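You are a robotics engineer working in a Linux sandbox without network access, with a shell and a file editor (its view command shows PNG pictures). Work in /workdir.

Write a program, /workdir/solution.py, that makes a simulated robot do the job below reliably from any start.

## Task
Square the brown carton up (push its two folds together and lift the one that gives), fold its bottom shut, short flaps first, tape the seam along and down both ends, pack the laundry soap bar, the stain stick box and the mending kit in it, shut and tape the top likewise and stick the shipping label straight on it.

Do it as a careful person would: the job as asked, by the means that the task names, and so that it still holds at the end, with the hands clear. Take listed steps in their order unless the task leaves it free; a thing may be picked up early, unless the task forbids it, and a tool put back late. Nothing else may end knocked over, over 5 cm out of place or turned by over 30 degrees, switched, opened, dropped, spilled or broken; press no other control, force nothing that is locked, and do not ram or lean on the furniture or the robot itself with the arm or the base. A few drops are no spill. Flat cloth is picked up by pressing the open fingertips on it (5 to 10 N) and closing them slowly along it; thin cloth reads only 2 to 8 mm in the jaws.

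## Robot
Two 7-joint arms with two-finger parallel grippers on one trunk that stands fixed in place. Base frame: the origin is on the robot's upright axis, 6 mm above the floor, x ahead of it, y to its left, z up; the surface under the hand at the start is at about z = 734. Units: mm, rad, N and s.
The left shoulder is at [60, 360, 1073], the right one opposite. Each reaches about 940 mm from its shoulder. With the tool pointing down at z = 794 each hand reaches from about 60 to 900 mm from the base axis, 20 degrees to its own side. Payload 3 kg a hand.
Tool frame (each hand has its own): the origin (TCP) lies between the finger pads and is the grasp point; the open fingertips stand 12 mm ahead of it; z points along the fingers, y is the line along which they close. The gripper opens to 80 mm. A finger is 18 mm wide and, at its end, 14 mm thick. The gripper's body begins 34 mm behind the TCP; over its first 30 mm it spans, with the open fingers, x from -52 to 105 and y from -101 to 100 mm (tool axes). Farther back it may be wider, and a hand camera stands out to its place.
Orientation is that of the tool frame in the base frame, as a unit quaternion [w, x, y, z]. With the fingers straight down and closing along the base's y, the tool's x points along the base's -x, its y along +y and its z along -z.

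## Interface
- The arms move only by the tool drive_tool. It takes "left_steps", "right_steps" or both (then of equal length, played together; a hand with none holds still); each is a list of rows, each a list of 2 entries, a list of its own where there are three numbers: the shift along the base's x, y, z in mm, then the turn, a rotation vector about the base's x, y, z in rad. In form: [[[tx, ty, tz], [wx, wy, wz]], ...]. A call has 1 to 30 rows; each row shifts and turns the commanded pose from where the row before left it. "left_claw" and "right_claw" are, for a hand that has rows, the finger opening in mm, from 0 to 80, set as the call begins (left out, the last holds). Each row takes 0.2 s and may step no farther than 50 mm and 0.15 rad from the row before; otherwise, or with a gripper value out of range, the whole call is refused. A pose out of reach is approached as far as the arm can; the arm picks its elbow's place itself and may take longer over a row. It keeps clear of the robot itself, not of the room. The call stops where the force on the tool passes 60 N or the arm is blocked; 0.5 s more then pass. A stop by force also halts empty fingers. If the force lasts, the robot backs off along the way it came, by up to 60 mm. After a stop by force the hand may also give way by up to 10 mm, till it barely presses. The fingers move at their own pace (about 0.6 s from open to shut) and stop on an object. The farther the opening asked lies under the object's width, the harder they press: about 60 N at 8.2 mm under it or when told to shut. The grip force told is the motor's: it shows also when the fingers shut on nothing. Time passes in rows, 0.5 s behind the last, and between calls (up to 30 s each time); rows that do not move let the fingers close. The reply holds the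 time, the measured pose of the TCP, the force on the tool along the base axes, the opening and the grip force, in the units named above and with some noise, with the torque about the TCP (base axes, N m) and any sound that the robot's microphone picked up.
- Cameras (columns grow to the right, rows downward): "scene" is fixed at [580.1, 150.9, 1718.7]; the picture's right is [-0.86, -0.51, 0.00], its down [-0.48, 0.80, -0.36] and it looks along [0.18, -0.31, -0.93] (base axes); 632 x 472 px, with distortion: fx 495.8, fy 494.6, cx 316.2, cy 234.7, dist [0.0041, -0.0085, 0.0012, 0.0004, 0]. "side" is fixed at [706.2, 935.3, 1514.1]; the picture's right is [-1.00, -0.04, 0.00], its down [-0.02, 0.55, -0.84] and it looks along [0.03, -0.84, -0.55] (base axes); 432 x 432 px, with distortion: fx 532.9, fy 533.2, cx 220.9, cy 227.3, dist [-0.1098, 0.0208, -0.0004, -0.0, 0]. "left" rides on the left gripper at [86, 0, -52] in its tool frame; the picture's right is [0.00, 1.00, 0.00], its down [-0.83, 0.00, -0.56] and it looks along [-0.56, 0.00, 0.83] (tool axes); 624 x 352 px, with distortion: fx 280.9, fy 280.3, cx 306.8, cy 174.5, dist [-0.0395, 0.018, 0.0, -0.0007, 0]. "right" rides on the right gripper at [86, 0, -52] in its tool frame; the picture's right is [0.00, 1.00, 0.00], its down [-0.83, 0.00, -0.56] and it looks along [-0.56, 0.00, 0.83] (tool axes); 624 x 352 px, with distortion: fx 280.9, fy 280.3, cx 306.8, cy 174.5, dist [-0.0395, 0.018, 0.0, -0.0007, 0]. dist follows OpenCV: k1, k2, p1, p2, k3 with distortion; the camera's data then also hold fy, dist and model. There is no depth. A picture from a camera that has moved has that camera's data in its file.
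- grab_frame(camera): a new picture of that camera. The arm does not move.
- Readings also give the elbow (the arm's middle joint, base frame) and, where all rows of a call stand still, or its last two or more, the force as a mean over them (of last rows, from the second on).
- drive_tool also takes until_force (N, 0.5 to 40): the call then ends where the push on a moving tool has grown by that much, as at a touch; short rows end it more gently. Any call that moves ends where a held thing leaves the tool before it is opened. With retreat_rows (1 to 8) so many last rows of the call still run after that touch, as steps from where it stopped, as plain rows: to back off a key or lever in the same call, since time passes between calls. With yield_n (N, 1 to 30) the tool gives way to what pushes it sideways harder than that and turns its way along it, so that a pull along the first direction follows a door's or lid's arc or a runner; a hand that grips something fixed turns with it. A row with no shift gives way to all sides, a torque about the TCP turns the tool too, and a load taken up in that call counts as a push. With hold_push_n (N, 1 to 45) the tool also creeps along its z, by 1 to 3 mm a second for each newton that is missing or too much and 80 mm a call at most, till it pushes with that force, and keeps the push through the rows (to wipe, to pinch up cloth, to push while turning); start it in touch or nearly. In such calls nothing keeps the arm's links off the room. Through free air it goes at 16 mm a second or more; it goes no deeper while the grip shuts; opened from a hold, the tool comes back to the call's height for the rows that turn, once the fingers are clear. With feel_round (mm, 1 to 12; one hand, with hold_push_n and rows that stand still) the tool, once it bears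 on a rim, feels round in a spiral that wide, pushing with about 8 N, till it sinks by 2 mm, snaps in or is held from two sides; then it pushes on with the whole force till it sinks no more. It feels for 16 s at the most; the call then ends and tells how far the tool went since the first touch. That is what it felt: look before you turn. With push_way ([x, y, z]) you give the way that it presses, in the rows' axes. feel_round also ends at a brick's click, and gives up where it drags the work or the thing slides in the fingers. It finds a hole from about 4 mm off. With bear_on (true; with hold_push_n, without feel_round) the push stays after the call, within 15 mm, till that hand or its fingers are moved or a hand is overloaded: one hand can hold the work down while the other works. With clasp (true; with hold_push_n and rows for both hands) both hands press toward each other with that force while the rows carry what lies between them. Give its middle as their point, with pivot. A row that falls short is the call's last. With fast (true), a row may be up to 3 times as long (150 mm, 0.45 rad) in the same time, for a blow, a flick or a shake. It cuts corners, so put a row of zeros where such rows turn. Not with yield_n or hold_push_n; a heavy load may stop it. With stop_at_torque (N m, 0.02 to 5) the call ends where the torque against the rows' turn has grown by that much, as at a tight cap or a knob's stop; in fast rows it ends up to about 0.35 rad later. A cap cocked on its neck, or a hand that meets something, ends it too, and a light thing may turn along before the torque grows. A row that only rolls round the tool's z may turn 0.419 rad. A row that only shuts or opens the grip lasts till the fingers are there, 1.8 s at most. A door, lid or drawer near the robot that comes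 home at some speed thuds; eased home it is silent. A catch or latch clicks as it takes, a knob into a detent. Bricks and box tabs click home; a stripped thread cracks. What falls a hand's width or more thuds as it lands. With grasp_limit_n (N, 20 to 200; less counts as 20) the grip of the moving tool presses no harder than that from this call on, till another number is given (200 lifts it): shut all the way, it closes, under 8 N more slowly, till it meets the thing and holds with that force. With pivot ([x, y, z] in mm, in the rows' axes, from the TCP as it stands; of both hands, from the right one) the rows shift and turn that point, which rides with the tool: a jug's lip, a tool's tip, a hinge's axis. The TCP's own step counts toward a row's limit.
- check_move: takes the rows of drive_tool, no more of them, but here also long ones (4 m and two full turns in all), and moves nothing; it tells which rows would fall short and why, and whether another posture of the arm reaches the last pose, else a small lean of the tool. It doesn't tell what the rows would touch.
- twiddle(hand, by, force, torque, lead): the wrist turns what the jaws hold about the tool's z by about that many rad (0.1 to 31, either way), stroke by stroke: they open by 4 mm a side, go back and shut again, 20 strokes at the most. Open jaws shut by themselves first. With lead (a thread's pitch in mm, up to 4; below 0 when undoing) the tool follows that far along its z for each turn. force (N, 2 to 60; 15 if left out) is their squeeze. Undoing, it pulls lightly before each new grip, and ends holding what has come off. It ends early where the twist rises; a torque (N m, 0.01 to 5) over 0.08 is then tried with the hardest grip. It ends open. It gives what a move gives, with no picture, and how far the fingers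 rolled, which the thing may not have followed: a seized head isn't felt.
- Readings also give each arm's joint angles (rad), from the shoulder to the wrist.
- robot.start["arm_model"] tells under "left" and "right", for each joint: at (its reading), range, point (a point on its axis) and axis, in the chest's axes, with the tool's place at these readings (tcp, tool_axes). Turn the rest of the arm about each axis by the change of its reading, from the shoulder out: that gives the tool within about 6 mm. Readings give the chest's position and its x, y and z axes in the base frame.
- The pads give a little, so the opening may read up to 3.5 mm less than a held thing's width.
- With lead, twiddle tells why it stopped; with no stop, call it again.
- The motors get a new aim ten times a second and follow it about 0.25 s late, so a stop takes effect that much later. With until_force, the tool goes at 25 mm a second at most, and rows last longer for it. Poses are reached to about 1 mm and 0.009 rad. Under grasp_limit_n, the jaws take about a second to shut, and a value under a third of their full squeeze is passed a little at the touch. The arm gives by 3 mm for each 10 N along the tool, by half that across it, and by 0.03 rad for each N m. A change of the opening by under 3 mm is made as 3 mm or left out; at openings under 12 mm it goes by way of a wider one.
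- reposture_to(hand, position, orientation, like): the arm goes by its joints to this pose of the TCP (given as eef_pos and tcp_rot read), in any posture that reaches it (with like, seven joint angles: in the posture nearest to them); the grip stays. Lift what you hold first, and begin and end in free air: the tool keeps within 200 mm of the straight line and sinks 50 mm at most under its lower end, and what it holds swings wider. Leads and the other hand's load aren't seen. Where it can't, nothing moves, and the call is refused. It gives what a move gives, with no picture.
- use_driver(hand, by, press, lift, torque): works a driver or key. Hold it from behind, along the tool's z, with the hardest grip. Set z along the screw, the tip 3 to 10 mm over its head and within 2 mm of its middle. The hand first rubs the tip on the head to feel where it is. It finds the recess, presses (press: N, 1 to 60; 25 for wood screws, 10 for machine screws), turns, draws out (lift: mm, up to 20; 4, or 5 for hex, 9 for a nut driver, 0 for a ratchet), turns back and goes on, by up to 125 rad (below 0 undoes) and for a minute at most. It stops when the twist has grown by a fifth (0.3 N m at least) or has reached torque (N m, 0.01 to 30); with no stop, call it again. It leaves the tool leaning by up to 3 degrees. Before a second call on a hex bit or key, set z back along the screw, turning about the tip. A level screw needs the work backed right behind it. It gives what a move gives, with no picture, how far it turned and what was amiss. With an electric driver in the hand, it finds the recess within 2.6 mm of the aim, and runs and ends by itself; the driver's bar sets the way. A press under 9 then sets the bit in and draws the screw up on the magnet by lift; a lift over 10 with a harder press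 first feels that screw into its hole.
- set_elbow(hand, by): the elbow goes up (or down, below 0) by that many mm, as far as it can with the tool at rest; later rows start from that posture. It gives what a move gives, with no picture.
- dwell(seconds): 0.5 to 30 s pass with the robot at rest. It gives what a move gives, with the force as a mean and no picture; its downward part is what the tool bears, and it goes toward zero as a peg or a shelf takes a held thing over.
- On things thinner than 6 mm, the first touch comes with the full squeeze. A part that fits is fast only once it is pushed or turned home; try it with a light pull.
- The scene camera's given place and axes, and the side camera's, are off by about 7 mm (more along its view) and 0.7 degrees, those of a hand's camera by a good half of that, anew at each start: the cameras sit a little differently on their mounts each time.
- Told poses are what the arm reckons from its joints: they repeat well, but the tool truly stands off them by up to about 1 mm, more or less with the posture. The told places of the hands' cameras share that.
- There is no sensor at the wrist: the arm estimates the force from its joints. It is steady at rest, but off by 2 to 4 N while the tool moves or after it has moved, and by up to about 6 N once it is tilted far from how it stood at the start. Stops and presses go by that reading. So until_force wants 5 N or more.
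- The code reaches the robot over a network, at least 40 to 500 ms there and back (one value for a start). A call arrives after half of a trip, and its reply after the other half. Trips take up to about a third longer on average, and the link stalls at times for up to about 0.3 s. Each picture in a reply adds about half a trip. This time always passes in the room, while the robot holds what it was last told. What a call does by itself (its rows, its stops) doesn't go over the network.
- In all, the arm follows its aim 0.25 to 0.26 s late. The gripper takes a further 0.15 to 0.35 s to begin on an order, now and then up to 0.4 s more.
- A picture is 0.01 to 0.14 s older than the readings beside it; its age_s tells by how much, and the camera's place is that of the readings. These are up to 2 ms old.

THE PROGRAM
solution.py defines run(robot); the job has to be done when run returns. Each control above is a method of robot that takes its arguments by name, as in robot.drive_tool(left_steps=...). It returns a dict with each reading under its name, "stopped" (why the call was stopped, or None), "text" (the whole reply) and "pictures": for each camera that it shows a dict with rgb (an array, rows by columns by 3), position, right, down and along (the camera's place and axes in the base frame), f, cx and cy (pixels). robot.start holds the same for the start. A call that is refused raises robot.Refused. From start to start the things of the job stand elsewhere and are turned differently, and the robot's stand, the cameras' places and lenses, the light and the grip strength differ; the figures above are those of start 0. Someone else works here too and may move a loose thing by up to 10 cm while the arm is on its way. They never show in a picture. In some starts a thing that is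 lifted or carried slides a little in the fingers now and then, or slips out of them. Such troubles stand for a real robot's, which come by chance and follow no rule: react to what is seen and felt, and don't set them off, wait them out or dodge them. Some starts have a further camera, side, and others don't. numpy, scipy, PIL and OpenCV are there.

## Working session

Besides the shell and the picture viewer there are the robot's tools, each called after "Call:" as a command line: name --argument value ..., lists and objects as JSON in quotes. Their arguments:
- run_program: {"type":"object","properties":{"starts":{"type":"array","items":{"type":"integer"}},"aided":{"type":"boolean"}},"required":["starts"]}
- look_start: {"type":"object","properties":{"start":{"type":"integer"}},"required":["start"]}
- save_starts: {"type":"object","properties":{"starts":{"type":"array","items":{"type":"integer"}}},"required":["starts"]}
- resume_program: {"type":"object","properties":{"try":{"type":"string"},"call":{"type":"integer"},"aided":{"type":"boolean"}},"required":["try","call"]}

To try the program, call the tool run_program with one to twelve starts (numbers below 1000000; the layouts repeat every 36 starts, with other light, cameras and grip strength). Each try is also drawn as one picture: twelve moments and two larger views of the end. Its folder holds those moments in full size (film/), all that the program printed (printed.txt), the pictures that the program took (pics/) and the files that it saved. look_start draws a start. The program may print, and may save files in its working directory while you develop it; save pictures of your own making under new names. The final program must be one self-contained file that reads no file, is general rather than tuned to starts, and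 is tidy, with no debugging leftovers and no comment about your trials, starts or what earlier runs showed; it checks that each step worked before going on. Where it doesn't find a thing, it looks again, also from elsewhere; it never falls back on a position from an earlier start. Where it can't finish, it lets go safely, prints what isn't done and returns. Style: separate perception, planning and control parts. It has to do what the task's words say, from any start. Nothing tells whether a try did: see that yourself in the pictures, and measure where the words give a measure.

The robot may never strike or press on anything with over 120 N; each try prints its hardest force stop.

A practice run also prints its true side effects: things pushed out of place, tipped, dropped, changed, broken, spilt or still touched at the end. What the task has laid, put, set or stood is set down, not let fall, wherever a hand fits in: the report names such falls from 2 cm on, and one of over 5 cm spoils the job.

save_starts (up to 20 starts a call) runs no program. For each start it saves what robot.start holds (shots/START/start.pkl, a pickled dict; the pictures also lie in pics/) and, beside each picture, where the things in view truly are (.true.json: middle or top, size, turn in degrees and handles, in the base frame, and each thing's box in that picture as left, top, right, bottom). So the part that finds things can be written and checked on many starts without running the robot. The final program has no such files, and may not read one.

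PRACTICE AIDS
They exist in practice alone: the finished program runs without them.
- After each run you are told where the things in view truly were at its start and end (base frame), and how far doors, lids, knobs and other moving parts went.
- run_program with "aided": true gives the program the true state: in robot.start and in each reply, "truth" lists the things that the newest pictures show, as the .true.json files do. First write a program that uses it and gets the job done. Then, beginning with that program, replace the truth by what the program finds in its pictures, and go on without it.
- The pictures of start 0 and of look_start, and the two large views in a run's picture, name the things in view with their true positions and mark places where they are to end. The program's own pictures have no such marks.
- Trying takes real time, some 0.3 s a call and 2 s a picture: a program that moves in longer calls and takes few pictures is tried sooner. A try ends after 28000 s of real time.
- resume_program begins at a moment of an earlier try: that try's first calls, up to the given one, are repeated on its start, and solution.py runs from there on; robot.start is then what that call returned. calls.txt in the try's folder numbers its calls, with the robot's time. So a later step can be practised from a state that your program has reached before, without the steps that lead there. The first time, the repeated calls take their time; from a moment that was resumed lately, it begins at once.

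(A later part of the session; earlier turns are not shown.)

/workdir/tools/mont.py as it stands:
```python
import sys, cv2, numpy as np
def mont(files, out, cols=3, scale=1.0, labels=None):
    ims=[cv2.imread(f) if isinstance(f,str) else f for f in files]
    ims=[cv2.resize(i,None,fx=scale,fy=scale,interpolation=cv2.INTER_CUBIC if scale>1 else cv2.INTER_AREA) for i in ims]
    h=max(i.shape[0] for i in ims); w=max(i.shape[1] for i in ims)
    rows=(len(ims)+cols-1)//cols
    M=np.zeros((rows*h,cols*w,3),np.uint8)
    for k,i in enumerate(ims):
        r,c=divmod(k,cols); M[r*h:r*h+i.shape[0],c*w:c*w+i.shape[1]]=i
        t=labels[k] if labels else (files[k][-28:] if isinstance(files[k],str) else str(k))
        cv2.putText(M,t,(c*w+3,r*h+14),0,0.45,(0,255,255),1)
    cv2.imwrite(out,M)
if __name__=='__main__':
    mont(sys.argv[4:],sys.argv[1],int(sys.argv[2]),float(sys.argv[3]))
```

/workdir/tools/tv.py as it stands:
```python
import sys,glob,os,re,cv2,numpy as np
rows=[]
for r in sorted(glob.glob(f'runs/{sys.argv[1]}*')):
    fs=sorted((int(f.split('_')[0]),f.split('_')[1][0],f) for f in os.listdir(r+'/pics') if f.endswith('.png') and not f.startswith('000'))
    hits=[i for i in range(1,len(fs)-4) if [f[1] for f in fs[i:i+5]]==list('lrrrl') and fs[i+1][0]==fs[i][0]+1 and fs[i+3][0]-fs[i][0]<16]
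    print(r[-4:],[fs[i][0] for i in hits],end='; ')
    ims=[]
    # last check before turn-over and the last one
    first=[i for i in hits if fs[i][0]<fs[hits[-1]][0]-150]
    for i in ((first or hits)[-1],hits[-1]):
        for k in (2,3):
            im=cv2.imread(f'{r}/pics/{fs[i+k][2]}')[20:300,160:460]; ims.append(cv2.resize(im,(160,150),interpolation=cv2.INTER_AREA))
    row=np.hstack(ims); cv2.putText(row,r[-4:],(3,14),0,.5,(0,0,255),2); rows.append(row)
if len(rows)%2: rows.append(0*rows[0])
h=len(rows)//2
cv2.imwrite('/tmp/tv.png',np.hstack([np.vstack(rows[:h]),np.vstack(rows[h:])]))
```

Call:
run_program --starts '[2149,2150,2151,2152,2153,2154,2155,2156,2157,2158,2159,2160]'

```text
start 2149: the program ran to its end; ended at 1281 s after 545 calls; force stops 0; side effects: none; picture: runs/151_start2149/film.png
truly, at the start (base frame, mm): brown carton middle [630.0, 7.0, 740.0], turned -85.0 degrees; laundry soap bar middle [494.0, 198.0, 756.0], turned 176.0 degrees; brown carton inside top [586.0, 3.0, 827.0], turned -85.0 degrees; stain stick box middle [582.0, 286.0, 757.0], turned 175.0 degrees; mending kit middle [612.0, 192.0, 753.0], turned -120.0 degrees; shipping label middle [766.0, 282.0, 814.0], turned -67.0 degrees; brown carton front bottom flap middle [537.0, -2.0, 740.0], turned to 0.0 degrees (shut 90.0, open 0.0); brown carton left bottom flap middle [538.0, 34.0, 747.0], turned to 0.0 degrees (shut 90.0, open 0.0); brown carton back bottom flap middle [553.0, -171.0, 750.0], turned to 0.0 degrees (shut 90.0, open 0.0); brown carton right bottom flap middle [560.0, -205.0, 743.0], turned to -0.0 degrees (shut 90.0, open 0.0); brown carton left wall middle [627.0, 42.0, 747.0], turned to 2.0 degrees (shut 90.0, open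 0.0); brown carton back wall middle [646.0, -162.0, 750.0], turned to 178.0 degrees (shut 90.0, open 0.0); label feeder middle [790.0, 292.0, 776.0], turned -67.0 degrees; brown carton right wall middle [649.0, -197.0, 743.0], turned to 2.0 degrees (shut 90.0, open 0.0)
truly, at the end (base frame, mm): brown carton middle [642.0, -138.0, 791.0], turned 170.0 degrees; laundry soap bar middle [676.0, -67.0, 762.0], turned 82.0 degrees; brown carton inside top [657.0, -53.0, 746.0], turned 170.0 degrees; stain stick box middle [625.0, -76.0, 762.0], turned 80.0 degrees; mending kit middle [654.0, -89.0, 794.0], turned 82.0 degrees; shipping label middle [658.0, -7.0, 844.0], turned -100.0 degrees
truly, parts that move: brown carton front bottom flap turns from 90 (shut) to 0 (open) degrees: 0 at the start, 0 to 90.3 on the way, 90 at the end; brown carton left bottom flap turns from 90 (shut) to 0 (open) degrees: 0 at the start, 0 to 152.6 on the way, 89.7 at the end; brown carton back bottom flap turns from 90 (shut) to 0 (open) degrees: 0 at the start, 0 to 90.3 on the way, 90 at the end; brown carton right bottom flap turns from 90 (shut) to 0 (open) degrees: -0 at the start, -0 to 149.5 on the way, 89.7 at the end; brown carton left wall turns from 90 (shut) to 0 (open) degrees: 2 at the start, 2 to 135 on the way, 87.8 at the end; brown carton back wall turns from 90 (shut) to 0 (open) degrees: 178 at the start, 45 to 178 on the way, 92.2 at the end; brown carton right wall turns from 90 (shut) to 0 (open) degrees: 2 at the start, 2 to 135 on the way, 87.8 at the end; brown carton left top flap turns from 90 (shut) to 0 (open) degrees: 0 at the start, -1 to 157.2 on the way, 94.4 at the end

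start 2150: the program ran to its end; ended at 1216 s after 558 calls; force stops 0; side effects: none; picture: runs/151_start2150/film.png
truly, at the start (base frame, mm): brown carton middle [672.0, -69.0, 745.0], turned -99.0 degrees; laundry soap bar middle [589.0, 137.0, 760.0], turned -122.0 degrees; brown carton inside top [628.0, -63.0, 832.0], turned -99.0 degrees; stain stick box middle [619.0, 234.0, 761.0], turned -3.0 degrees; mending kit middle [777.0, 165.0, 757.0], turned -111.0 degrees; shipping label middle [870.0, 145.0, 818.0], turned -96.0 degrees; brown carton back wall middle [646.0, -237.0, 755.0], turned to 178.0 degrees (shut 90.0, open 0.0); brown carton back bottom flap middle [553.0, -223.0, 755.0], turned to 0.0 degrees (shut 90.0, open 0.0); brown carton back top flap middle [738.0, -252.0, 755.0], turned to 0.0 degrees (shut 90.0, open 0.0); brown carton front bottom flap middle [579.0, -55.0, 745.0], turned to 0.0 degrees (shut 90.0, open 0.0); brown carton left wall middle [677.0, -35.0, 752.0], turned to 2.0 degrees (shut 90.0, open 0.0); brown carton left bottom flap middle [588.0, -21.0, 752.0], turned to 0.0 degrees (shut 90.0, open 0.0); brown carton front top flap middle [764.0, -84.0, 745.0], turned to 0.0 degrees (shut 90.0, open 0.0); brown carton left top flap middle [766.0, -49.0, 752.0], turned to 0.0 degrees (shut 90.0, open 0.0); blue tape gun middle [727.0, -460.0, 772.0], turned 2.0 degrees
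truly, at the end (base frame, mm): brown carton middle [700.0, 22.0, 796.0], turned -11.0 degrees; laundry soap bar middle [710.0, -78.0, 766.0], turned 79.0 degrees; brown carton inside top [684.0, -63.0, 751.0], turned -11.0 degrees; stain stick box middle [658.0, -87.0, 767.0], turned 79.0 degrees; mending kit middle [689.0, -98.0, 798.0], turned 81.0 degrees; shipping label middle [691.0, -16.0, 848.0], turned -100.0 degrees
truly, parts that move: brown carton back wall turns from 90 (shut) to 0 (open) degrees: 178 at the start, 45 to 178 on the way, 92.1 at the end; brown carton back bottom flap turns from 90 (shut) to 0 (open) degrees: 0 at the start, 0 to 90.3 on the way, 90 at the end; brown carton back top flap turns from 90 (shut) to 0 (open) degrees: 0 at the start, -0.4 to 90.5 on the way, 90.3 at the end; brown carton front bottom flap turns from 90 (shut) to 0 (open) degrees: 0 at the start, -0.1 to 90.3 on the way, 90 at the end; brown carton left wall turns from 90 (shut) to 0 (open) degrees: 2 at the start, 2 to 135 on the way, 87.9 at the end; brown carton left bottom flap turns from 90 (shut) to 0 (open) degrees: 0 at the start, 0 to 148.9 on the way, 89.7 at the end; brown carton front top flap turns from 90 (shut) to 0 (open) degrees: 0 at the start, 0 to 90.3 on the way, 90.3 at the end; brown carton left top flap turns from 90 (shut) to 0 (open) degrees: 0 at the start, 0 to 150.7 on the way, 91.8 at the end

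start 2151: the program ran to its end; ended at 1297 s after 587 calls; force stops 0; side effects: none; picture: runs/151_start2151/film.png
truly, at the start (base frame, mm): brown carton middle [697.0, -184.0, 743.0], turned -102.0 degrees; laundry soap bar middle [598.0, 45.0, 758.0], turned -77.0 degrees; brown carton inside top [654.0, -174.0, 830.0], turned -102.0 degrees; stain stick box middle [773.0, -9.0, 759.0], turned 173.0 degrees; mending kit middle [715.0, 87.0, 755.0], turned -87.0 degrees; shipping label middle [846.0, 103.0, 817.0], turned -77.0 degrees; brown carton back bottom flap middle [569.0, -329.0, 753.0], turned to 0.0 degrees (shut 90.0, open 0.0); brown carton front bottom flap middle [606.0, -164.0, 743.0], turned to 0.0 degrees (shut 90.0, open 0.0); brown carton left bottom flap middle [617.0, -130.0, 750.0], turned to 0.0 degrees (shut 90.0, open 0.0); brown carton right bottom flap middle [565.0, -365.0, 746.0], turned to -0.0 degrees (shut 90.0, open 0.0); brown carton back wall middle [661.0, -350.0, 753.0], turned to 178.0 degrees (shut 90.0, open 0.0); brown carton left wall middle [705.0, -150.0, 750.0], turned to 2.0 degrees (shut 90.0, open 0.0); brown carton right wall middle [653.0, -384.0, 746.0], turned to 2.0 degrees (shut 90.0, open 0.0); brown carton back top flap middle [752.0, -370.0, 753.0], turned to 0.0 degrees (shut 90.0, open 0.0); brown carton front top flap middle [789.0, -204.0, 743.0], turned to 0.0 degrees (shut 90.0, open 0.0); brown carton left top flap middle [793.0, -169.0, 750.0], turned to 0.0 degrees (shut 90.0, open 0.0)
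truly, at the end (base frame, mm): brown carton middle [731.0, -34.0, 794.0], turned -15.0 degrees; laundry soap bar middle [731.0, -135.0, 764.0], turned 76.0 degrees; brown carton inside top [709.0, -118.0, 749.0], turned -15.0 degrees; stain stick box middle [681.0, -141.0, 765.0], turned -104.0 degrees; mending kit middle [698.0, -153.0, 797.0], turned 77.0 degrees; shipping label middle [721.0, -75.0, 846.0], turned -104.0 degrees
truly, parts that move: brown carton back bottom flap turns from 90 (shut) to 0 (open) degrees: 0 at the start, 0 to 90.3 on the way, 90 at the end; brown carton front bottom flap turns from 90 (shut) to 0 (open) degrees: 0 at the start, -0.3 to 90.4 on the way, 90 at the end; brown carton left bottom flap turns from 90 (shut) to 0 (open) degrees: 0 at the start, 0 to 154.1 on the way, 89.7 at the end; brown carton right bottom flap turns from 90 (shut) to 0 (open) degrees: -0 at the start, -0 to 150.9 on the way, 89.7 at the end; brown carton back wall turns from 90 (shut) to 0 (open) degrees: 178 at the start, 45 to 178 on the way, 92.1 at the end; brown carton left wall turns from 90 (shut) to 0 (open) degrees: 2 at the start, 2 to 135 on the way, 87.9 at the end; brown carton right wall turns from 90 (shut) to 0 (open) degrees: 2 at the start, 2 to 135 on the way, 87.9 at the end; brown carton back top flap turns from 90 (shut) to 0 (open) degrees: 0 at the start, -0.6 to 90.3 on the way, 90.2 at the end

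start 2152: the program ran to its end; ended at 1573 s after 672 calls; force stops 0; side effects: none; picture: runs/151_start2152/film.png
truly, at the start (base frame, mm): brown carton middle [724.0, -103.0, 747.0], turned -95.0 degrees; laundry soap bar middle [517.0, 73.0, 762.0], turned 4.0 degrees; brown carton inside top [679.0, -99.0, 834.0], turned -95.0 degrees; stain stick box middle [634.0, 93.0, 763.0], turned -5.0 degrees; mending kit middle [662.0, 188.0, 759.0], turned 94.0 degrees; shipping label middle [800.0, 126.0, 821.0], turned -101.0 degrees; brown carton back bottom flap middle [615.0, -263.0, 757.0], turned to 0.0 degrees (shut 90.0, open 0.0); brown carton right bottom flap middle [616.0, -299.0, 750.0], turned to -0.0 degrees (shut 90.0, open 0.0); label feeder middle [826.0, 121.0, 783.0], turned -101.0 degrees; brown carton front bottom flap middle [630.0, -94.0, 747.0], turned to 0.0 degrees (shut 90.0, open 0.0); brown carton left bottom flap middle [637.0, -60.0, 754.0], turned to 0.0 degrees (shut 90.0, open 0.0); brown carton back wall middle [708.0, -272.0, 757.0], turned to 178.0 degrees (shut 90.0, open 0.0); brown carton right wall middle [705.0, -307.0, 750.0], turned to 2.0 degrees (shut 90.0, open 0.0); brown carton left wall middle [727.0, -68.0, 754.0], turned to 2.0 degrees (shut 90.0, open 0.0); brown carton back top flap middle [802.0, -281.0, 757.0], turned to 0.0 degrees (shut 90.0, open 0.0); brown carton right top flap middle [795.0, -315.0, 750.0], turned to -0.0 degrees (shut 90.0, open 0.0)
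truly, at the end (base frame, mm): brown carton middle [708.0, 17.0, 798.0], turned -10.0 degrees; laundry soap bar middle [718.0, -82.0, 768.0], turned 79.0 degrees; brown carton inside top [693.0, -68.0, 753.0], turned -10.0 degrees; stain stick box middle [667.0, -91.0, 769.0], turned 81.0 degrees; mending kit middle [697.0, -104.0, 800.0], turned 82.0 degrees; shipping label middle [702.0, -23.0, 850.0], turned -100.0 degrees
truly, parts that move: brown carton back bottom flap turns from 90 (shut) to 0 (open) degrees: 0 at the start, -0.1 to 90.3 on the way, 90 at the end; brown carton right bottom flap turns from 90 (shut) to 0 (open) degrees: -0 at the start, -0 to 152.7 on the way, 89.7 at the end; brown carton front bottom flap turns from 90 (shut) to 0 (open) degrees: 0 at the start, -0.2 to 90.3 on the way, 90 at the end; brown carton left bottom flap turns from 90 (shut) to 0 (open) degrees: 0 at the start, 0 to 152.1 on the way, 89.7 at the end; brown carton back wall turns from 90 (shut) to 0 (open) degrees: 178 at the start, 45 to 178 on the way, 92 at the end; brown carton right wall turns from 90 (shut) to 0 (open) degrees: 2 at the start, 2 to 135 on the way, 88 at the end; brown carton left wall turns from 90 (shut) to 0 (open) degrees: 2 at the start, 2 to 135 on the way, 88 at the end; brown carton back top flap turns from 90 (shut) to 0 (open) degrees: 0 at the start, -0.2 to 90.4 on the way, 90.2 at the end

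start 2153: the program ran to its end; ended at 1487 s after 657 calls; force stops 0; side effects: none; picture: runs/151_start2153/film.png
truly, at the start (base frame, mm): brown carton middle [700.0, -163.0, 735.0], turned -97.0 degrees; laundry soap bar middle [525.0, 24.0, 750.0], turned 167.0 degrees; brown carton inside top [655.0, -158.0, 822.0], turned -97.0 degrees; stain stick box middle [600.0, 136.0, 751.0], turned 51.0 degrees; mending kit middle [702.0, 60.0, 747.0], turned -116.0 degrees; shipping label middle [837.0, 80.0, 808.0], turned -71.0 degrees; brown carton back bottom flap middle [585.0, -320.0, 745.0], turned to 0.0 degrees (shut 90.0, open 0.0); brown carton back wall middle [679.0, -332.0, 745.0], turned to 178.0 degrees (shut 90.0, open 0.0); brown carton right bottom flap middle [585.0, -356.0, 738.0], turned to -0.0 degrees (shut 90.0, open 0.0); brown carton right wall middle [674.0, -367.0, 738.0], turned to 2.0 degrees (shut 90.0, open 0.0); brown carton front bottom flap middle [607.0, -152.0, 735.0], turned to 0.0 degrees (shut 90.0, open 0.0); brown carton back top flap middle [772.0, -344.0, 745.0], turned to 0.0 degrees (shut 90.0, open 0.0); brown carton left bottom flap middle [615.0, -117.0, 742.0], turned to 0.0 degrees (shut 90.0, open 0.0); brown carton left wall middle [704.0, -129.0, 742.0], turned to 2.0 degrees (shut 90.0, open 0.0); brown carton right top flap middle [763.0, -378.0, 738.0], turned to -0.0 degrees (shut 90.0, open 0.0); brown carton front top flap middle [793.0, -175.0, 735.0], turned to 0.0 degrees (shut 90.0, open 0.0)
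truly, at the end (base frame, mm): brown carton middle [721.0, -73.0, 786.0], turned -16.0 degrees; laundry soap bar middle [675.0, -162.0, 756.0], turned -105.0 degrees; brown carton inside top [697.0, -156.0, 741.0], turned -16.0 degrees; stain stick box middle [719.0, -194.0, 757.0], turned 74.0 degrees; mending kit middle [685.0, -191.0, 788.0], turned 76.0 degrees; shipping label middle [709.0, -111.0, 838.0], turned -105.0 degrees
truly, parts that move: brown carton back bottom flap turns from 90 (shut) to 0 (open) degrees: 0 at the start, -0.2 to 90.3 on the way, 90 at the end; brown carton back wall turns from 90 (shut) to 0 (open) degrees: 178 at the start, 45 to 178 on the way, 92.2 at the end; brown carton right bottom flap turns from 90 (shut) to 0 (open) degrees: -0 at the start, -0 to 151.5 on the way, 89.7 at the end; brown carton right wall turns from 90 (shut) to 0 (open) degrees: 2 at the start, 2 to 135 on the way, 87.8 at the end; brown carton front bottom flap turns from 90 (shut) to 0 (open) degrees: 0 at the start, -1.4 to 90.3 on the way, 90 at the end; brown carton back top flap turns from 90 (shut) to 0 (open) degrees: 0 at the start, -0.3 to 90.3 on the way, 90.2 at the end; brown carton left bottom flap turns from 90 (shut) to 0 (open) degrees: 0 at the start, 0 to 151.8 on the way, 89.7 at the end; brown carton left wall turns from 90 (shut) to 0 (open) degrees: 2 at the start, 2 to 135 on the way, 87.8 at the end

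start 2154: the program ran to its end; ended at 1667 s after 672 calls; force stops 0; side effects: none; picture: runs/151_start2154/film.png
truly, at the start (base frame, mm): brown carton middle [711.0, -152.0, 733.0], turned -92.0 degrees; laundry soap bar middle [844.0, 24.0, 748.0], turned -6.0 degrees; brown carton inside top [667.0, -150.0, 820.0], turned -92.0 degrees; stain stick box middle [646.0, 148.0, 749.0], turned -60.0 degrees; mending kit middle [747.0, 41.0, 745.0], turned -99.0 degrees; shipping label middle [923.0, 127.0, 806.0], turned -78.0 degrees; brown carton back bottom flap middle [613.0, -319.0, 743.0], turned to 0.0 degrees (shut 90.0, open 0.0); brown carton right bottom flap middle [616.0, -354.0, 736.0], turned to -0.0 degrees (shut 90.0, open 0.0); brown carton front bottom flap middle [618.0, -149.0, 733.0], turned to 0.0 degrees (shut 90.0, open 0.0); label feeder middle [949.0, 133.0, 769.0], turned -78.0 degrees; brown carton left bottom flap middle [622.0, -114.0, 740.0], turned to 0.0 degrees (shut 90.0, open 0.0); brown carton back wall middle [707.0, -321.0, 743.0], turned to 178.0 degrees (shut 90.0, open 0.0); brown carton right wall middle [706.0, -357.0, 736.0], turned to 2.0 degrees (shut 90.0, open 0.0); brown carton left wall middle [712.0, -117.0, 740.0], turned to 2.0 degrees (shut 90.0, open 0.0); brown carton left top flap middle [802.0, -119.0, 740.0], turned to 0.0 degrees (shut 90.0, open 0.0)
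truly, at the end (base frame, mm): brown carton middle [696.0, -201.0, 783.0], turned 165.0 degrees; laundry soap bar middle [690.0, -125.0, 754.0], turned 74.0 degrees; brown carton inside top [718.0, -117.0, 739.0], turned 165.0 degrees; mending kit middle [700.0, -150.0, 786.0], turned 77.0 degrees; shipping label middle [723.0, -71.0, 836.0], turned -104.0 degrees
truly, parts that move: brown carton back bottom flap turns from 90 (shut) to 0 (open) degrees: 0 at the start, 0 to 90.3 on the way, 90 at the end; brown carton right bottom flap turns from 90 (shut) to 0 (open) degrees: -0 at the start, -0 to 151.2 on the way, 89.7 at the end; brown carton front bottom flap turns from 90 (shut) to 0 (open) degrees: 0 at the start, -0.2 to 90.3 on the way, 90 at the end; brown carton left bottom flap turns from 90 (shut) to 0 (open) degrees: 0 at the start, 0 to 152 on the way, 89.7 at the end; brown carton back wall turns from 90 (shut) to 0 (open) degrees: 178 at the start, 45 to 178 on the way, 92.2 at the end; brown carton right wall turns from 90 (shut) to 0 (open) degrees: 2 at the start, 2 to 135 on the way, 87.8 at the end; brown carton left wall turns from 90 (shut) to 0 (open) degrees: 2 at the start, 2 to 135 on the way, 87.8 at the end; brown carton left top flap turns from 90 (shut) to 0 (open) degrees: 0 at the start, 0 to 148.9 on the way, 90 at the end

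start 2155: the program ran to its end; ended at 1580 s after 659 calls; force stops 0; side effects: none; picture: runs/151_start2155/film.png
truly, at the start (base frame, mm): brown carton middle [528.0, -252.0, 745.0], turned -76.0 degrees; laundry soap bar middle [588.0, -69.0, 761.0], turned -5.0 degrees; brown carton inside top [485.0, -263.0, 832.0], turned -76.0 degrees; stain stick box middle [530.0, 29.0, 762.0], turned -50.0 degrees; mending kit middle [633.0, 20.0, 758.0], turned -83.0 degrees; shipping label middle [723.0, -15.0, 819.0], turned -98.0 degrees; brown carton back bottom flap middle [480.0, -440.0, 755.0], turned to 0.0 degrees (shut 90.0, open 0.0); brown carton front bottom flap middle [438.0, -275.0, 745.0], turned to 0.0 degrees (shut 90.0, open 0.0); brown carton left bottom flap middle [433.0, -240.0, 752.0], turned to 0.0 degrees (shut 90.0, open 0.0); brown carton back wall middle [571.0, -416.0, 755.0], turned to 178.0 degrees (shut 90.0, open 0.0); brown carton right wall middle [579.0, -451.0, 748.0], turned to 2.0 degrees (shut 90.0, open 0.0); brown carton left wall middle [520.0, -218.0, 752.0], turned to 2.0 degrees (shut 90.0, open 0.0); label feeder middle [749.0, -19.0, 781.0], turned -98.0 degrees; brown carton back top flap middle [662.0, -393.0, 755.0], turned to 0.0 degrees (shut 90.0, open 0.0); brown carton right top flap middle [666.0, -428.0, 748.0], turned to -0.0 degrees (shut 90.0, open 0.0); brown carton front top flap middle [619.0, -229.0, 745.0], turned to 0.0 degrees (shut 90.0, open 0.0)
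truly, at the end (base frame, mm): brown carton middle [580.0, -258.0, 796.0], turned -161.0 degrees; laundry soap bar middle [564.0, -151.0, 767.0], turned -71.0 degrees; brown carton inside top [551.0, -176.0, 752.0], turned -161.0 degrees; stain stick box middle [514.0, -159.0, 767.0], turned -69.0 degrees; mending kit middle [544.0, -139.0, 799.0], turned -70.0 degrees; shipping label middle [531.0, -137.0, 849.0], turned -70.0 degrees; blue tape gun middle [562.0, -685.0, 773.0], turned -7.0 degrees
truly, parts that move: brown carton back bottom flap turns from 90 (shut) to 0 (open) degrees: 0 at the start, -0.2 to 90.3 on the way, 90 at the end; brown carton front bottom flap turns from 90 (shut) to 0 (open) degrees: 0 at the start, 0 to 90.4 on the way, 90 at the end; brown carton left bottom flap turns from 90 (shut) to 0 (open) degrees: 0 at the start, 0 to 151 on the way, 89.7 at the end; brown carton back wall turns from 90 (shut) to 0 (open) degrees: 178 at the start, 45 to 178 on the way, 91.8 at the end; brown carton right wall turns from 90 (shut) to 0 (open) degrees: 2 at the start, 2 to 135 on the way, 88.2 at the end; brown carton left wall turns from 90 (shut) to 0 (open) degrees: 2 at the start, 2 to 135 on the way, 88.2 at the end; brown carton back top flap turns from 90 (shut) to 0 (open) degrees: 0 at the start, -0.2 to 90.4 on the way, 90.2 at the end; brown carton right top flap turns from 90 (shut) to 0 (open) degrees: -0 at the start, -0 to 150.1 on the way, 90.1 at the end

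start 2156: the program ran to its end; ended at 218 s after 74 calls; force stops 1, the hardest at 64 N; side effects: none; picture: runs/151_start2156/film.png
truly, at the start (base frame, mm): brown carton middle [676.0, -125.0, 743.0], turned -88.0 degrees; laundry soap bar middle [586.0, 95.0, 758.0], turned 59.0 degrees; brown carton inside top [632.0, -127.0, 830.0], turned -88.0 degrees; stain stick box middle [613.0, 233.0, 759.0], turned 38.0 degrees; mending kit middle [719.0, 127.0, 755.0], turned -109.0 degrees; shipping label middle [872.0, 177.0, 816.0], turned -120.0 degrees; brown carton back bottom flap middle [589.0, -298.0, 753.0], turned to 0.0 degrees (shut 90.0, open 0.0); brown carton right bottom flap middle [594.0, -333.0, 746.0], turned to -0.0 degrees (shut 90.0, open 0.0); brown carton back wall middle [683.0, -295.0, 753.0], turned to 178.0 degrees (shut 90.0, open 0.0); brown carton right wall middle [684.0, -330.0, 746.0], turned to 2.0 degrees (shut 90.0, open 0.0); brown carton back top flap middle [776.0, -291.0, 753.0], turned to 0.0 degrees (shut 90.0, open 0.0); brown carton right top flap middle [774.0, -326.0, 746.0], turned to -0.0 degrees (shut 90.0, open 0.0); brown carton front bottom flap middle [582.0, -128.0, 743.0], turned to 0.0 degrees (shut 90.0, open 0.0); brown carton left bottom flap middle [585.0, -93.0, 750.0], turned to 0.0 degrees (shut 90.0, open 0.0); blue tape gun middle [728.0, -505.0, 770.0], turned 8.0 degrees; brown carton left wall middle [675.0, -90.0, 750.0], turned to 2.0 degrees (shut 90.0, open 0.0)
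truly, at the end (base frame, mm): brown carton middle [622.0, -285.0, 878.0], turned -99.0 degrees; laundry soap bar middle [586.0, 95.0, 758.0], turned 59.0 degrees; brown carton inside top [708.0, -299.0, 922.0], turned -99.0 degrees; stain stick box middle [613.0, 233.0, 759.0], turned 38.0 degrees; mending kit middle [719.0, 127.0, 755.0], turned -109.0 degrees; shipping label middle [872.0, 177.0, 816.0], turned -120.0 degrees; brown carton right bottom flap middle [694.0, -393.0, 956.0], turned to 43.9 degrees (shut 90.0, open 0.0); brown carton right wall middle [688.0, -423.0, 878.0], turned to 87.6 degrees (shut 90.0, open 0.0); brown carton front bottom flap middle [621.0, -285.0, 972.0], turned to -1.4 degrees (shut 90.0, open 0.0)
truly, parts that move: brown carton back bottom flap turns from 90 (shut) to 0 (open) degrees: 0 at the start, -1.5 to 0 on the way, -1.5 at the end; brown carton right bottom flap turns from 90 (shut) to 0 (open) degrees: -0 at the start, -0 to 83.9 on the way, 43.9 at the end; brown carton back wall turns from 90 (shut) to 0 (open) degrees: 178 at the start, 45 to 178 on the way, 87.8 at the end; brown carton right wall turns from 90 (shut) to 0 (open) degrees: 2 at the start, 2 to 135 on the way, 87.6 at the end; brown carton back top flap turns from 90 (shut) to 0 (open) degrees: 0 at the start, 0 to 0 on the way, 0 at the end; brown carton right top flap turns from 90 (shut) to 0 (open) degrees: -0 at the start, -0 to 1.3 on the way, 1.3 at the end; brown carton front bottom flap turns from 90 (shut) to 0 (open) degrees: 0 at the start, -1.5 to 0.1 on the way, -1.4 at the end; brown carton left bottom flap turns from 90 (shut) to 0 (open) degrees: 0 at the start, 0 to 80.7 on the way, 80.7 at the end
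Stopped: stopped in row 22 (right hand): the force on the tool passed its limit at 64 N (the readings are from after the stop); the commanded pose is now the measured one. Not done: fold the bottom's short flaps; fold the bottom's long flaps; tape the bottom; turn the carton over; pack the goods; fold the top's short flaps; fold the top's long flaps; tape the top; stick the label on; put the tape gun back.

start 2157: the program ran to its end; ended at 1176 s after 519 calls; force stops 0; side effects: none; picture: runs/151_start2157/film.png
truly, at the start (base frame, mm): brown carton middle [562.0, -158.0, 740.0], turned -85.0 degrees; laundry soap bar middle [545.0, 27.0, 756.0], turned 19.0 degrees; brown carton inside top [518.0, -162.0, 827.0], turned -85.0 degrees; stain stick box middle [531.0, 114.0, 757.0], turned 163.0 degrees; mending kit middle [725.0, 34.0, 753.0], turned -87.0 degrees; shipping label middle [842.0, 82.0, 814.0], turned -95.0 degrees; brown carton front bottom flap middle [469.0, -167.0, 740.0], turned to 0.0 degrees (shut 90.0, open 0.0); brown carton left bottom flap middle [469.0, -131.0, 747.0], turned to 0.0 degrees (shut 90.0, open 0.0); brown carton back bottom flap middle [485.0, -336.0, 750.0], turned to 0.0 degrees (shut 90.0, open 0.0); brown carton left wall middle [559.0, -123.0, 747.0], turned to 2.0 degrees (shut 90.0, open 0.0); brown carton back wall middle [578.0, -327.0, 750.0], turned to 178.0 degrees (shut 90.0, open 0.0); brown carton right bottom flap middle [492.0, -370.0, 743.0], turned to -0.0 degrees (shut 90.0, open 0.0); brown carton left top flap middle [648.0, -114.0, 747.0], turned to 0.0 degrees (shut 90.0, open 0.0); brown carton front top flap middle [655.0, -149.0, 740.0], turned to 0.0 degrees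 (shut 90.0, open 0.0); brown carton back top flap middle [672.0, -318.0, 750.0], turned to 0.0 degrees (shut 90.0, open 0.0)
truly, at the end (base frame, mm): brown carton middle [687.0, -162.0, 791.0], turned 170.0 degrees; laundry soap bar middle [675.0, -82.0, 761.0], turned 80.0 degrees; brown carton inside top [702.0, -77.0, 746.0], turned 170.0 degrees; stain stick box middle [721.0, -108.0, 762.0], turned 82.0 degrees; mending kit middle [686.0, -110.0, 794.0], turned 81.0 degrees; shipping label middle [703.0, -31.0, 843.0], turned -99.0 degrees; blue tape gun middle [651.0, -606.0, 768.0], turned 6.0 degrees
truly, parts that move: brown carton front bottom flap turns from 90 (shut) to 0 (open) degrees: 0 at the start, -1 to 90.3 on the way, 90 at the end; brown carton left bottom flap turns from 90 (shut) to 0 (open) degrees: 0 at the start, 0 to 152 on the way, 89.7 at the end; brown carton back bottom flap turns from 90 (shut) to 0 (open) degrees: 0 at the start, -0.8 to 90.3 on the way, 90 at the end; brown carton left wall turns from 90 (shut) to 0 (open) degrees: 2 at the start, 2 to 135 on the way, 87.8 at the end; brown carton back wall turns from 90 (shut) to 0 (open) degrees: 178 at the start, 45 to 178 on the way, 92.2 at the end; brown carton right bottom flap turns from 90 (shut) to 0 (open) degrees: -0 at the start, -0 to 151 on the way, 89.7 at the end; brown carton left top flap turns from 90 (shut) to 0 (open) degrees: 0 at the start, 0 to 151.9 on the way, 90.9 at the end; brown carton front top flap turns from 90 (shut) to 0 (open) degrees: 0 at the start, -1.4 to 90.3 on the way, 90.2 at the end

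start 2158: the program ran to its end; ended at 1392 s after 658 calls; force stops 0; side effects: none; picture: runs/151_start2158/film.png
truly, at the start (base frame, mm): brown carton middle [663.0, -71.0, 735.0], turned -74.0 degrees; laundry soap bar middle [528.0, 94.0, 751.0], turned 172.0 degrees; brown carton inside top [620.0, -83.0, 822.0], turned -74.0 degrees; stain stick box middle [508.0, 173.0, 752.0], turned 2.0 degrees; mending kit middle [644.0, 177.0, 748.0], turned -53.0 degrees; shipping label middle [748.0, 177.0, 809.0], turned -82.0 degrees; brown carton back bottom flap middle [619.0, -260.0, 745.0], turned to 0.0 degrees (shut 90.0, open 0.0); brown carton back wall middle [709.0, -234.0, 745.0], turned to 178.0 degrees (shut 90.0, open 0.0); brown carton front bottom flap middle [573.0, -96.0, 735.0], turned to 0.0 degrees (shut 90.0, open 0.0); brown carton back top flap middle [800.0, -209.0, 745.0], turned to 0.0 degrees (shut 90.0, open 0.0); brown carton left bottom flap middle [567.0, -61.0, 742.0], turned to 0.0 degrees (shut 90.0, open 0.0); label feeder middle [774.0, 181.0, 771.0], turned -82.0 degrees; brown carton left wall middle [654.0, -37.0, 742.0], turned to 2.0 degrees (shut 90.0, open 0.0); brown carton front top flap middle [754.0, -45.0, 735.0], turned to 0.0 degrees (shut 90.0, open 0.0); brown carton left top flap middle [740.0, -13.0, 742.0], turned to 0.0 degrees (shut 90.0, open 0.0); blue tape gun middle [827.0, -479.0, 763.0], turned 7.0 degrees
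truly, at the end (base frame, mm): brown carton middle [700.0, 19.0, 786.0], turned -10.0 degrees; laundry soap bar middle [662.0, -75.0, 757.0], turned 80.0 degrees; brown carton inside top [685.0, -66.0, 741.0], turned -10.0 degrees; stain stick box middle [705.0, -99.0, 757.0], turned -100.0 degrees; mending kit middle [675.0, -102.0, 789.0], turned 81.0 degrees; shipping label middle [690.0, -24.0, 839.0], turned -100.0 degrees
truly, parts that move: brown carton back bottom flap turns from 90 (shut) to 0 (open) degrees: 0 at the start, 0 to 90.3 on the way, 90 at the end; brown carton back wall turns from 90 (shut) to 0 (open) degrees: 178 at the start, 45 to 178 on the way, 91.1 at the end; brown carton front bottom flap turns from 90 (shut) to 0 (open) degrees: 0 at the start, -0.1 to 90.4 on the way, 90 at the end; brown carton back top flap turns from 90 (shut) to 0 (open) degrees: 0 at the start, -0.6 to 90.3 on the way, 90.2 at the end; brown carton left bottom flap turns from 90 (shut) to 0 (open) degrees: 0 at the start, 0 to 151.9 on the way, 89.7 at the end; brown carton left wall turns from 90 (shut) to 0 (open) degrees: 2 at the start, 2 to 135 on the way, 88.9 at the end; brown carton front top flap turns from 90 (shut) to 0 (open) degrees: 0 at the start, 0 to 90.4 on the way, 90.2 at the end; brown carton left top flap turns from 90 (shut) to 0 (open) degrees: 0 at the start, 0 to 152.3 on the way, 91.2 at the end

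start 2159: the program ran to its end; ended at 1239 s after 488 calls; force stops 0; side effects: none; picture: runs/151_start2159/film.png
truly, at the start (base frame, mm): brown carton middle [661.0, -124.0, 741.0], turned -84.0 degrees; laundry soap bar middle [561.0, 67.0, 756.0], turned 6.0 degrees; brown carton inside top [617.0, -128.0, 828.0], turned -84.0 degrees; stain stick box middle [553.0, 147.0, 757.0], turned 6.0 degrees; mending kit middle [658.0, 153.0, 753.0], turned -84.0 degrees; shipping label middle [764.0, 144.0, 814.0], turned -84.0 degrees; brown carton back wall middle [679.0, -293.0, 751.0], turned to 178.0 degrees (shut 90.0, open 0.0); brown carton back bottom flap middle [586.0, -302.0, 751.0], turned to 0.0 degrees (shut 90.0, open 0.0); brown carton front bottom flap middle [568.0, -133.0, 741.0], turned to 0.0 degrees (shut 90.0, open 0.0); brown carton left wall middle [658.0, -89.0, 748.0], turned to 2.0 degrees (shut 90.0, open 0.0); brown carton back top flap middle [772.0, -283.0, 751.0], turned to 0.0 degrees (shut 90.0, open 0.0); brown carton left bottom flap middle [568.0, -98.0, 748.0], turned to 0.0 degrees (shut 90.0, open 0.0); brown carton front top flap middle [755.0, -114.0, 741.0], turned to 0.0 degrees (shut 90.0, open 0.0); brown carton left top flap middle [747.0, -79.0, 748.0], turned to 0.0 degrees (shut 90.0, open 0.0); label feeder middle [790.0, 146.0, 777.0], turned -84.0 degrees; blue tape gun middle [730.0, -555.0, 768.0], turned 16.0 degrees
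truly, at the end (base frame, mm): brown carton middle [705.0, 19.0, 792.0], turned -10.0 degrees; laundry soap bar middle [668.0, -82.0, 762.0], turned 81.0 degrees; brown carton inside top [690.0, -67.0, 747.0], turned -10.0 degrees; stain stick box middle [712.0, -98.0, 763.0], turned 81.0 degrees; mending kit middle [682.0, -103.0, 794.0], turned 82.0 degrees; shipping label middle [697.0, -24.0, 844.0], turned -99.0 degrees
truly, parts that move: brown carton back wall turns from 90 (shut) to 0 (open) degrees: 178 at the start, 45 to 178 on the way, 92.1 at the end; brown carton back bottom flap turns from 90 (shut) to 0 (open) degrees: 0 at the start, 0 to 90.4 on the way, 90 at the end; brown carton front bottom flap turns from 90 (shut) to 0 (open) degrees: 0 at the start, 0 to 90.4 on the way, 90 at the end; brown carton left wall turns from 90 (shut) to 0 (open) degrees: 2 at the start, 2 to 135 on the way, 87.9 at the end; brown carton back top flap turns from 90 (shut) to 0 (open) degrees: 0 at the start, -0.3 to 90.4 on the way, 90.2 at the end; brown carton left bottom flap turns from 90 (shut) to 0 (open) degrees: 0 at the start, 0 to 151.7 on the way, 89.7 at the end; brown carton front top flap turns from 90 (shut) to 0 (open) degrees: 0 at the start, 0 to 90.3 on the way, 90.2 at the end; brown carton left top flap turns from 90 (shut) to 0 (open) degrees: 0 at the start, 0 to 153 on the way, 91.9 at the end

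start 2160: the program ran to its end; ended at 1476 s after 582 calls; force stops 0; side effects: none; picture: runs/151_start2160/film.png
truly, at the start (base frame, mm): brown carton middle [716.0, -137.0, 735.0], turned -95.0 degrees; laundry soap bar middle [659.0, 50.0, 751.0], turned -174.0 degrees; brown carton inside top [671.0, -133.0, 822.0], turned -95.0 degrees; stain stick box middle [668.0, 144.0, 752.0], turned 12.0 degrees; mending kit middle [778.0, 85.0, 748.0], turned -120.0 degrees; shipping label middle [893.0, 109.0, 809.0], turned -104.0 degrees; brown carton back bottom flap middle [607.0, -297.0, 745.0], turned to 0.0 degrees (shut 90.0, open 0.0); brown carton back wall middle [700.0, -306.0, 745.0], turned to 178.0 degrees (shut 90.0, open 0.0); brown carton front bottom flap middle [622.0, -128.0, 735.0], turned to 0.0 degrees (shut 90.0, open 0.0); label feeder middle [919.0, 103.0, 771.0], turned -104.0 degrees; brown carton left bottom flap middle [629.0, -94.0, 742.0], turned to 0.0 degrees (shut 90.0, open 0.0); brown carton back top flap middle [794.0, -314.0, 745.0], turned to 0.0 degrees (shut 90.0, open 0.0); brown carton left wall middle [719.0, -102.0, 742.0], turned to 2.0 degrees (shut 90.0, open 0.0); blue tape gun middle [757.0, -561.0, 763.0], turned 14.0 degrees; brown carton left top flap middle [808.0, -110.0, 742.0], turned to 0.0 degrees (shut 90.0, open 0.0)
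truly, at the end (base frame, mm): brown carton middle [704.0, 20.0, 786.0], turned -10.0 degrees; laundry soap bar middle [668.0, -73.0, 757.0], turned -101.0 degrees; brown carton inside top [689.0, -66.0, 741.0], turned -10.0 degrees; stain stick box middle [710.0, -99.0, 757.0], turned 79.0 degrees; mending kit middle [680.0, -101.0, 789.0], turned -99.0 degrees; shipping label middle [697.0, -22.0, 839.0], turned -99.0 degrees
truly, parts that move: brown carton back bottom flap turns from 90 (shut) to 0 (open) degrees: 0 at the start, 0 to 90.3 on the way, 90 at the end; brown carton back wall turns from 90 (shut) to 0 (open) degrees: 178 at the start, 45 to 178 on the way, 92.2 at the end; brown carton front bottom flap turns from 90 (shut) to 0 (open) degrees: 0 at the start, 0 to 90.3 on the way, 90 at the end; brown carton left bottom flap turns from 90 (shut) to 0 (open) degrees: 0 at the start, 0 to 151.3 on the way, 89.7 at the end; brown carton back top flap turns from 90 (shut) to 0 (open) degrees: 0 at the start, -0.2 to 90.3 on the way, 90.1 at the end; brown carton left wall turns from 90 (shut) to 0 (open) degrees: 2 at the start, 2 to 135 on the way, 87.8 at the end; brown carton left top flap turns from 90 (shut) to 0 (open) degrees: 0 at the start, -0.4 to 151.6 on the way, 91 at the end; brown carton right bottom flap turns from 90 (shut) to 0 (open) degrees: -0 at the start, -0 to 151.4 on the way, 89.7 at the end
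```

```bash
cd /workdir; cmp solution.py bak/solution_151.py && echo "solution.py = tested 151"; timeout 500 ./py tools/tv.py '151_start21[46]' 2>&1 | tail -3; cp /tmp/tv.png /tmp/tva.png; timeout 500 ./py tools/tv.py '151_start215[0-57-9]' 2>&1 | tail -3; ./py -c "
import cv2,numpy as np
cv2.imwrite('/tmp/tv.png',np.vstack([cv2.imread('/tmp/tva.png'),cv2.imread('/tmp/tv.png')]))"; ./py tools/mont.py /tmp/m.png 4 0.6 runs/151_*/film/11_*; for r in 151_start2154 151_start2156; do echo; ls runs/$r/pics/*.png | xargs -n1 basename | sed 's/.png//;s/_left/l/;s/_right/r/' | tr '\n' ' '; done; echo; tail -16 runs/151_start2156/calls.txt | tr '\n' ';'; ls runs/151_start2156/film
```

```text
solution.py = tested 151
2149 [200, 512, 551]; 2160 [198, 575]; 2150 [179, 546]; 2151 [199, 577]; 2152 [208, 667]; 2153 [208, 650]; 2154 [221, 671]; 2155 [250, 657]; 2157 [202, 508]; 2158 [199, 651]; 2159 [183, 475]; 
000l 000r 000_scene 000_side 004l 005r 009l 010r 014l 015r 040l 044r 048l 049r 052l 057l 061r 065l 066r 069l 088l 089r 101l 102r 106l 118l 119r 132l 133r 145l 146r 157l 158r 170r 212r 215r 218r 221l 222r 226r 230r 252l 253r 265l 266r 269r 298r 337r 357r 369l 373l 376l 389l 393l 396l 399r 402r 406r 412r 426r 435l 440l 443l 446r 472r 510r 529r 540l 541r 553l 554r 565l 566r 576r 608l 609r 612r 615r 624r 628r 671l 672r 675r 678r 682l 690r 695r 708l 709r 727l 728r 
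000l 000r 000_scene 000_side 003l 004r 008l 009r 013l 014r 025l 026r 029l 048l 049r 063l 064r 067l 082l 083r 
59 182.1 s drive_tool;60 184.4 s drive_tool;61 186.2 s drive_tool;62 193.3 s drive_tool;63 194.1 s drive_tool;64 195.4 s drive_tool;65 195.5 s grab_frame;66 195.8 s grab_frame;67 200.8 s drive_tool;68 202.0 s drive_tool;69 203.1 s drive_tool;70 204.3 s drive_tool;71 209.4 s drive_tool;72 215.5 s drive_tool;73 216.8 s drive_tool;74 217.8 s drive_tool;00_0s.png
01_13s.png
02_27s.png
03_37s.png
04_54s.png
05_96s.png
06_137s.png
07_153s.png
08_172s.png
09_182s.png
10_204s.png
11_218s.png
```

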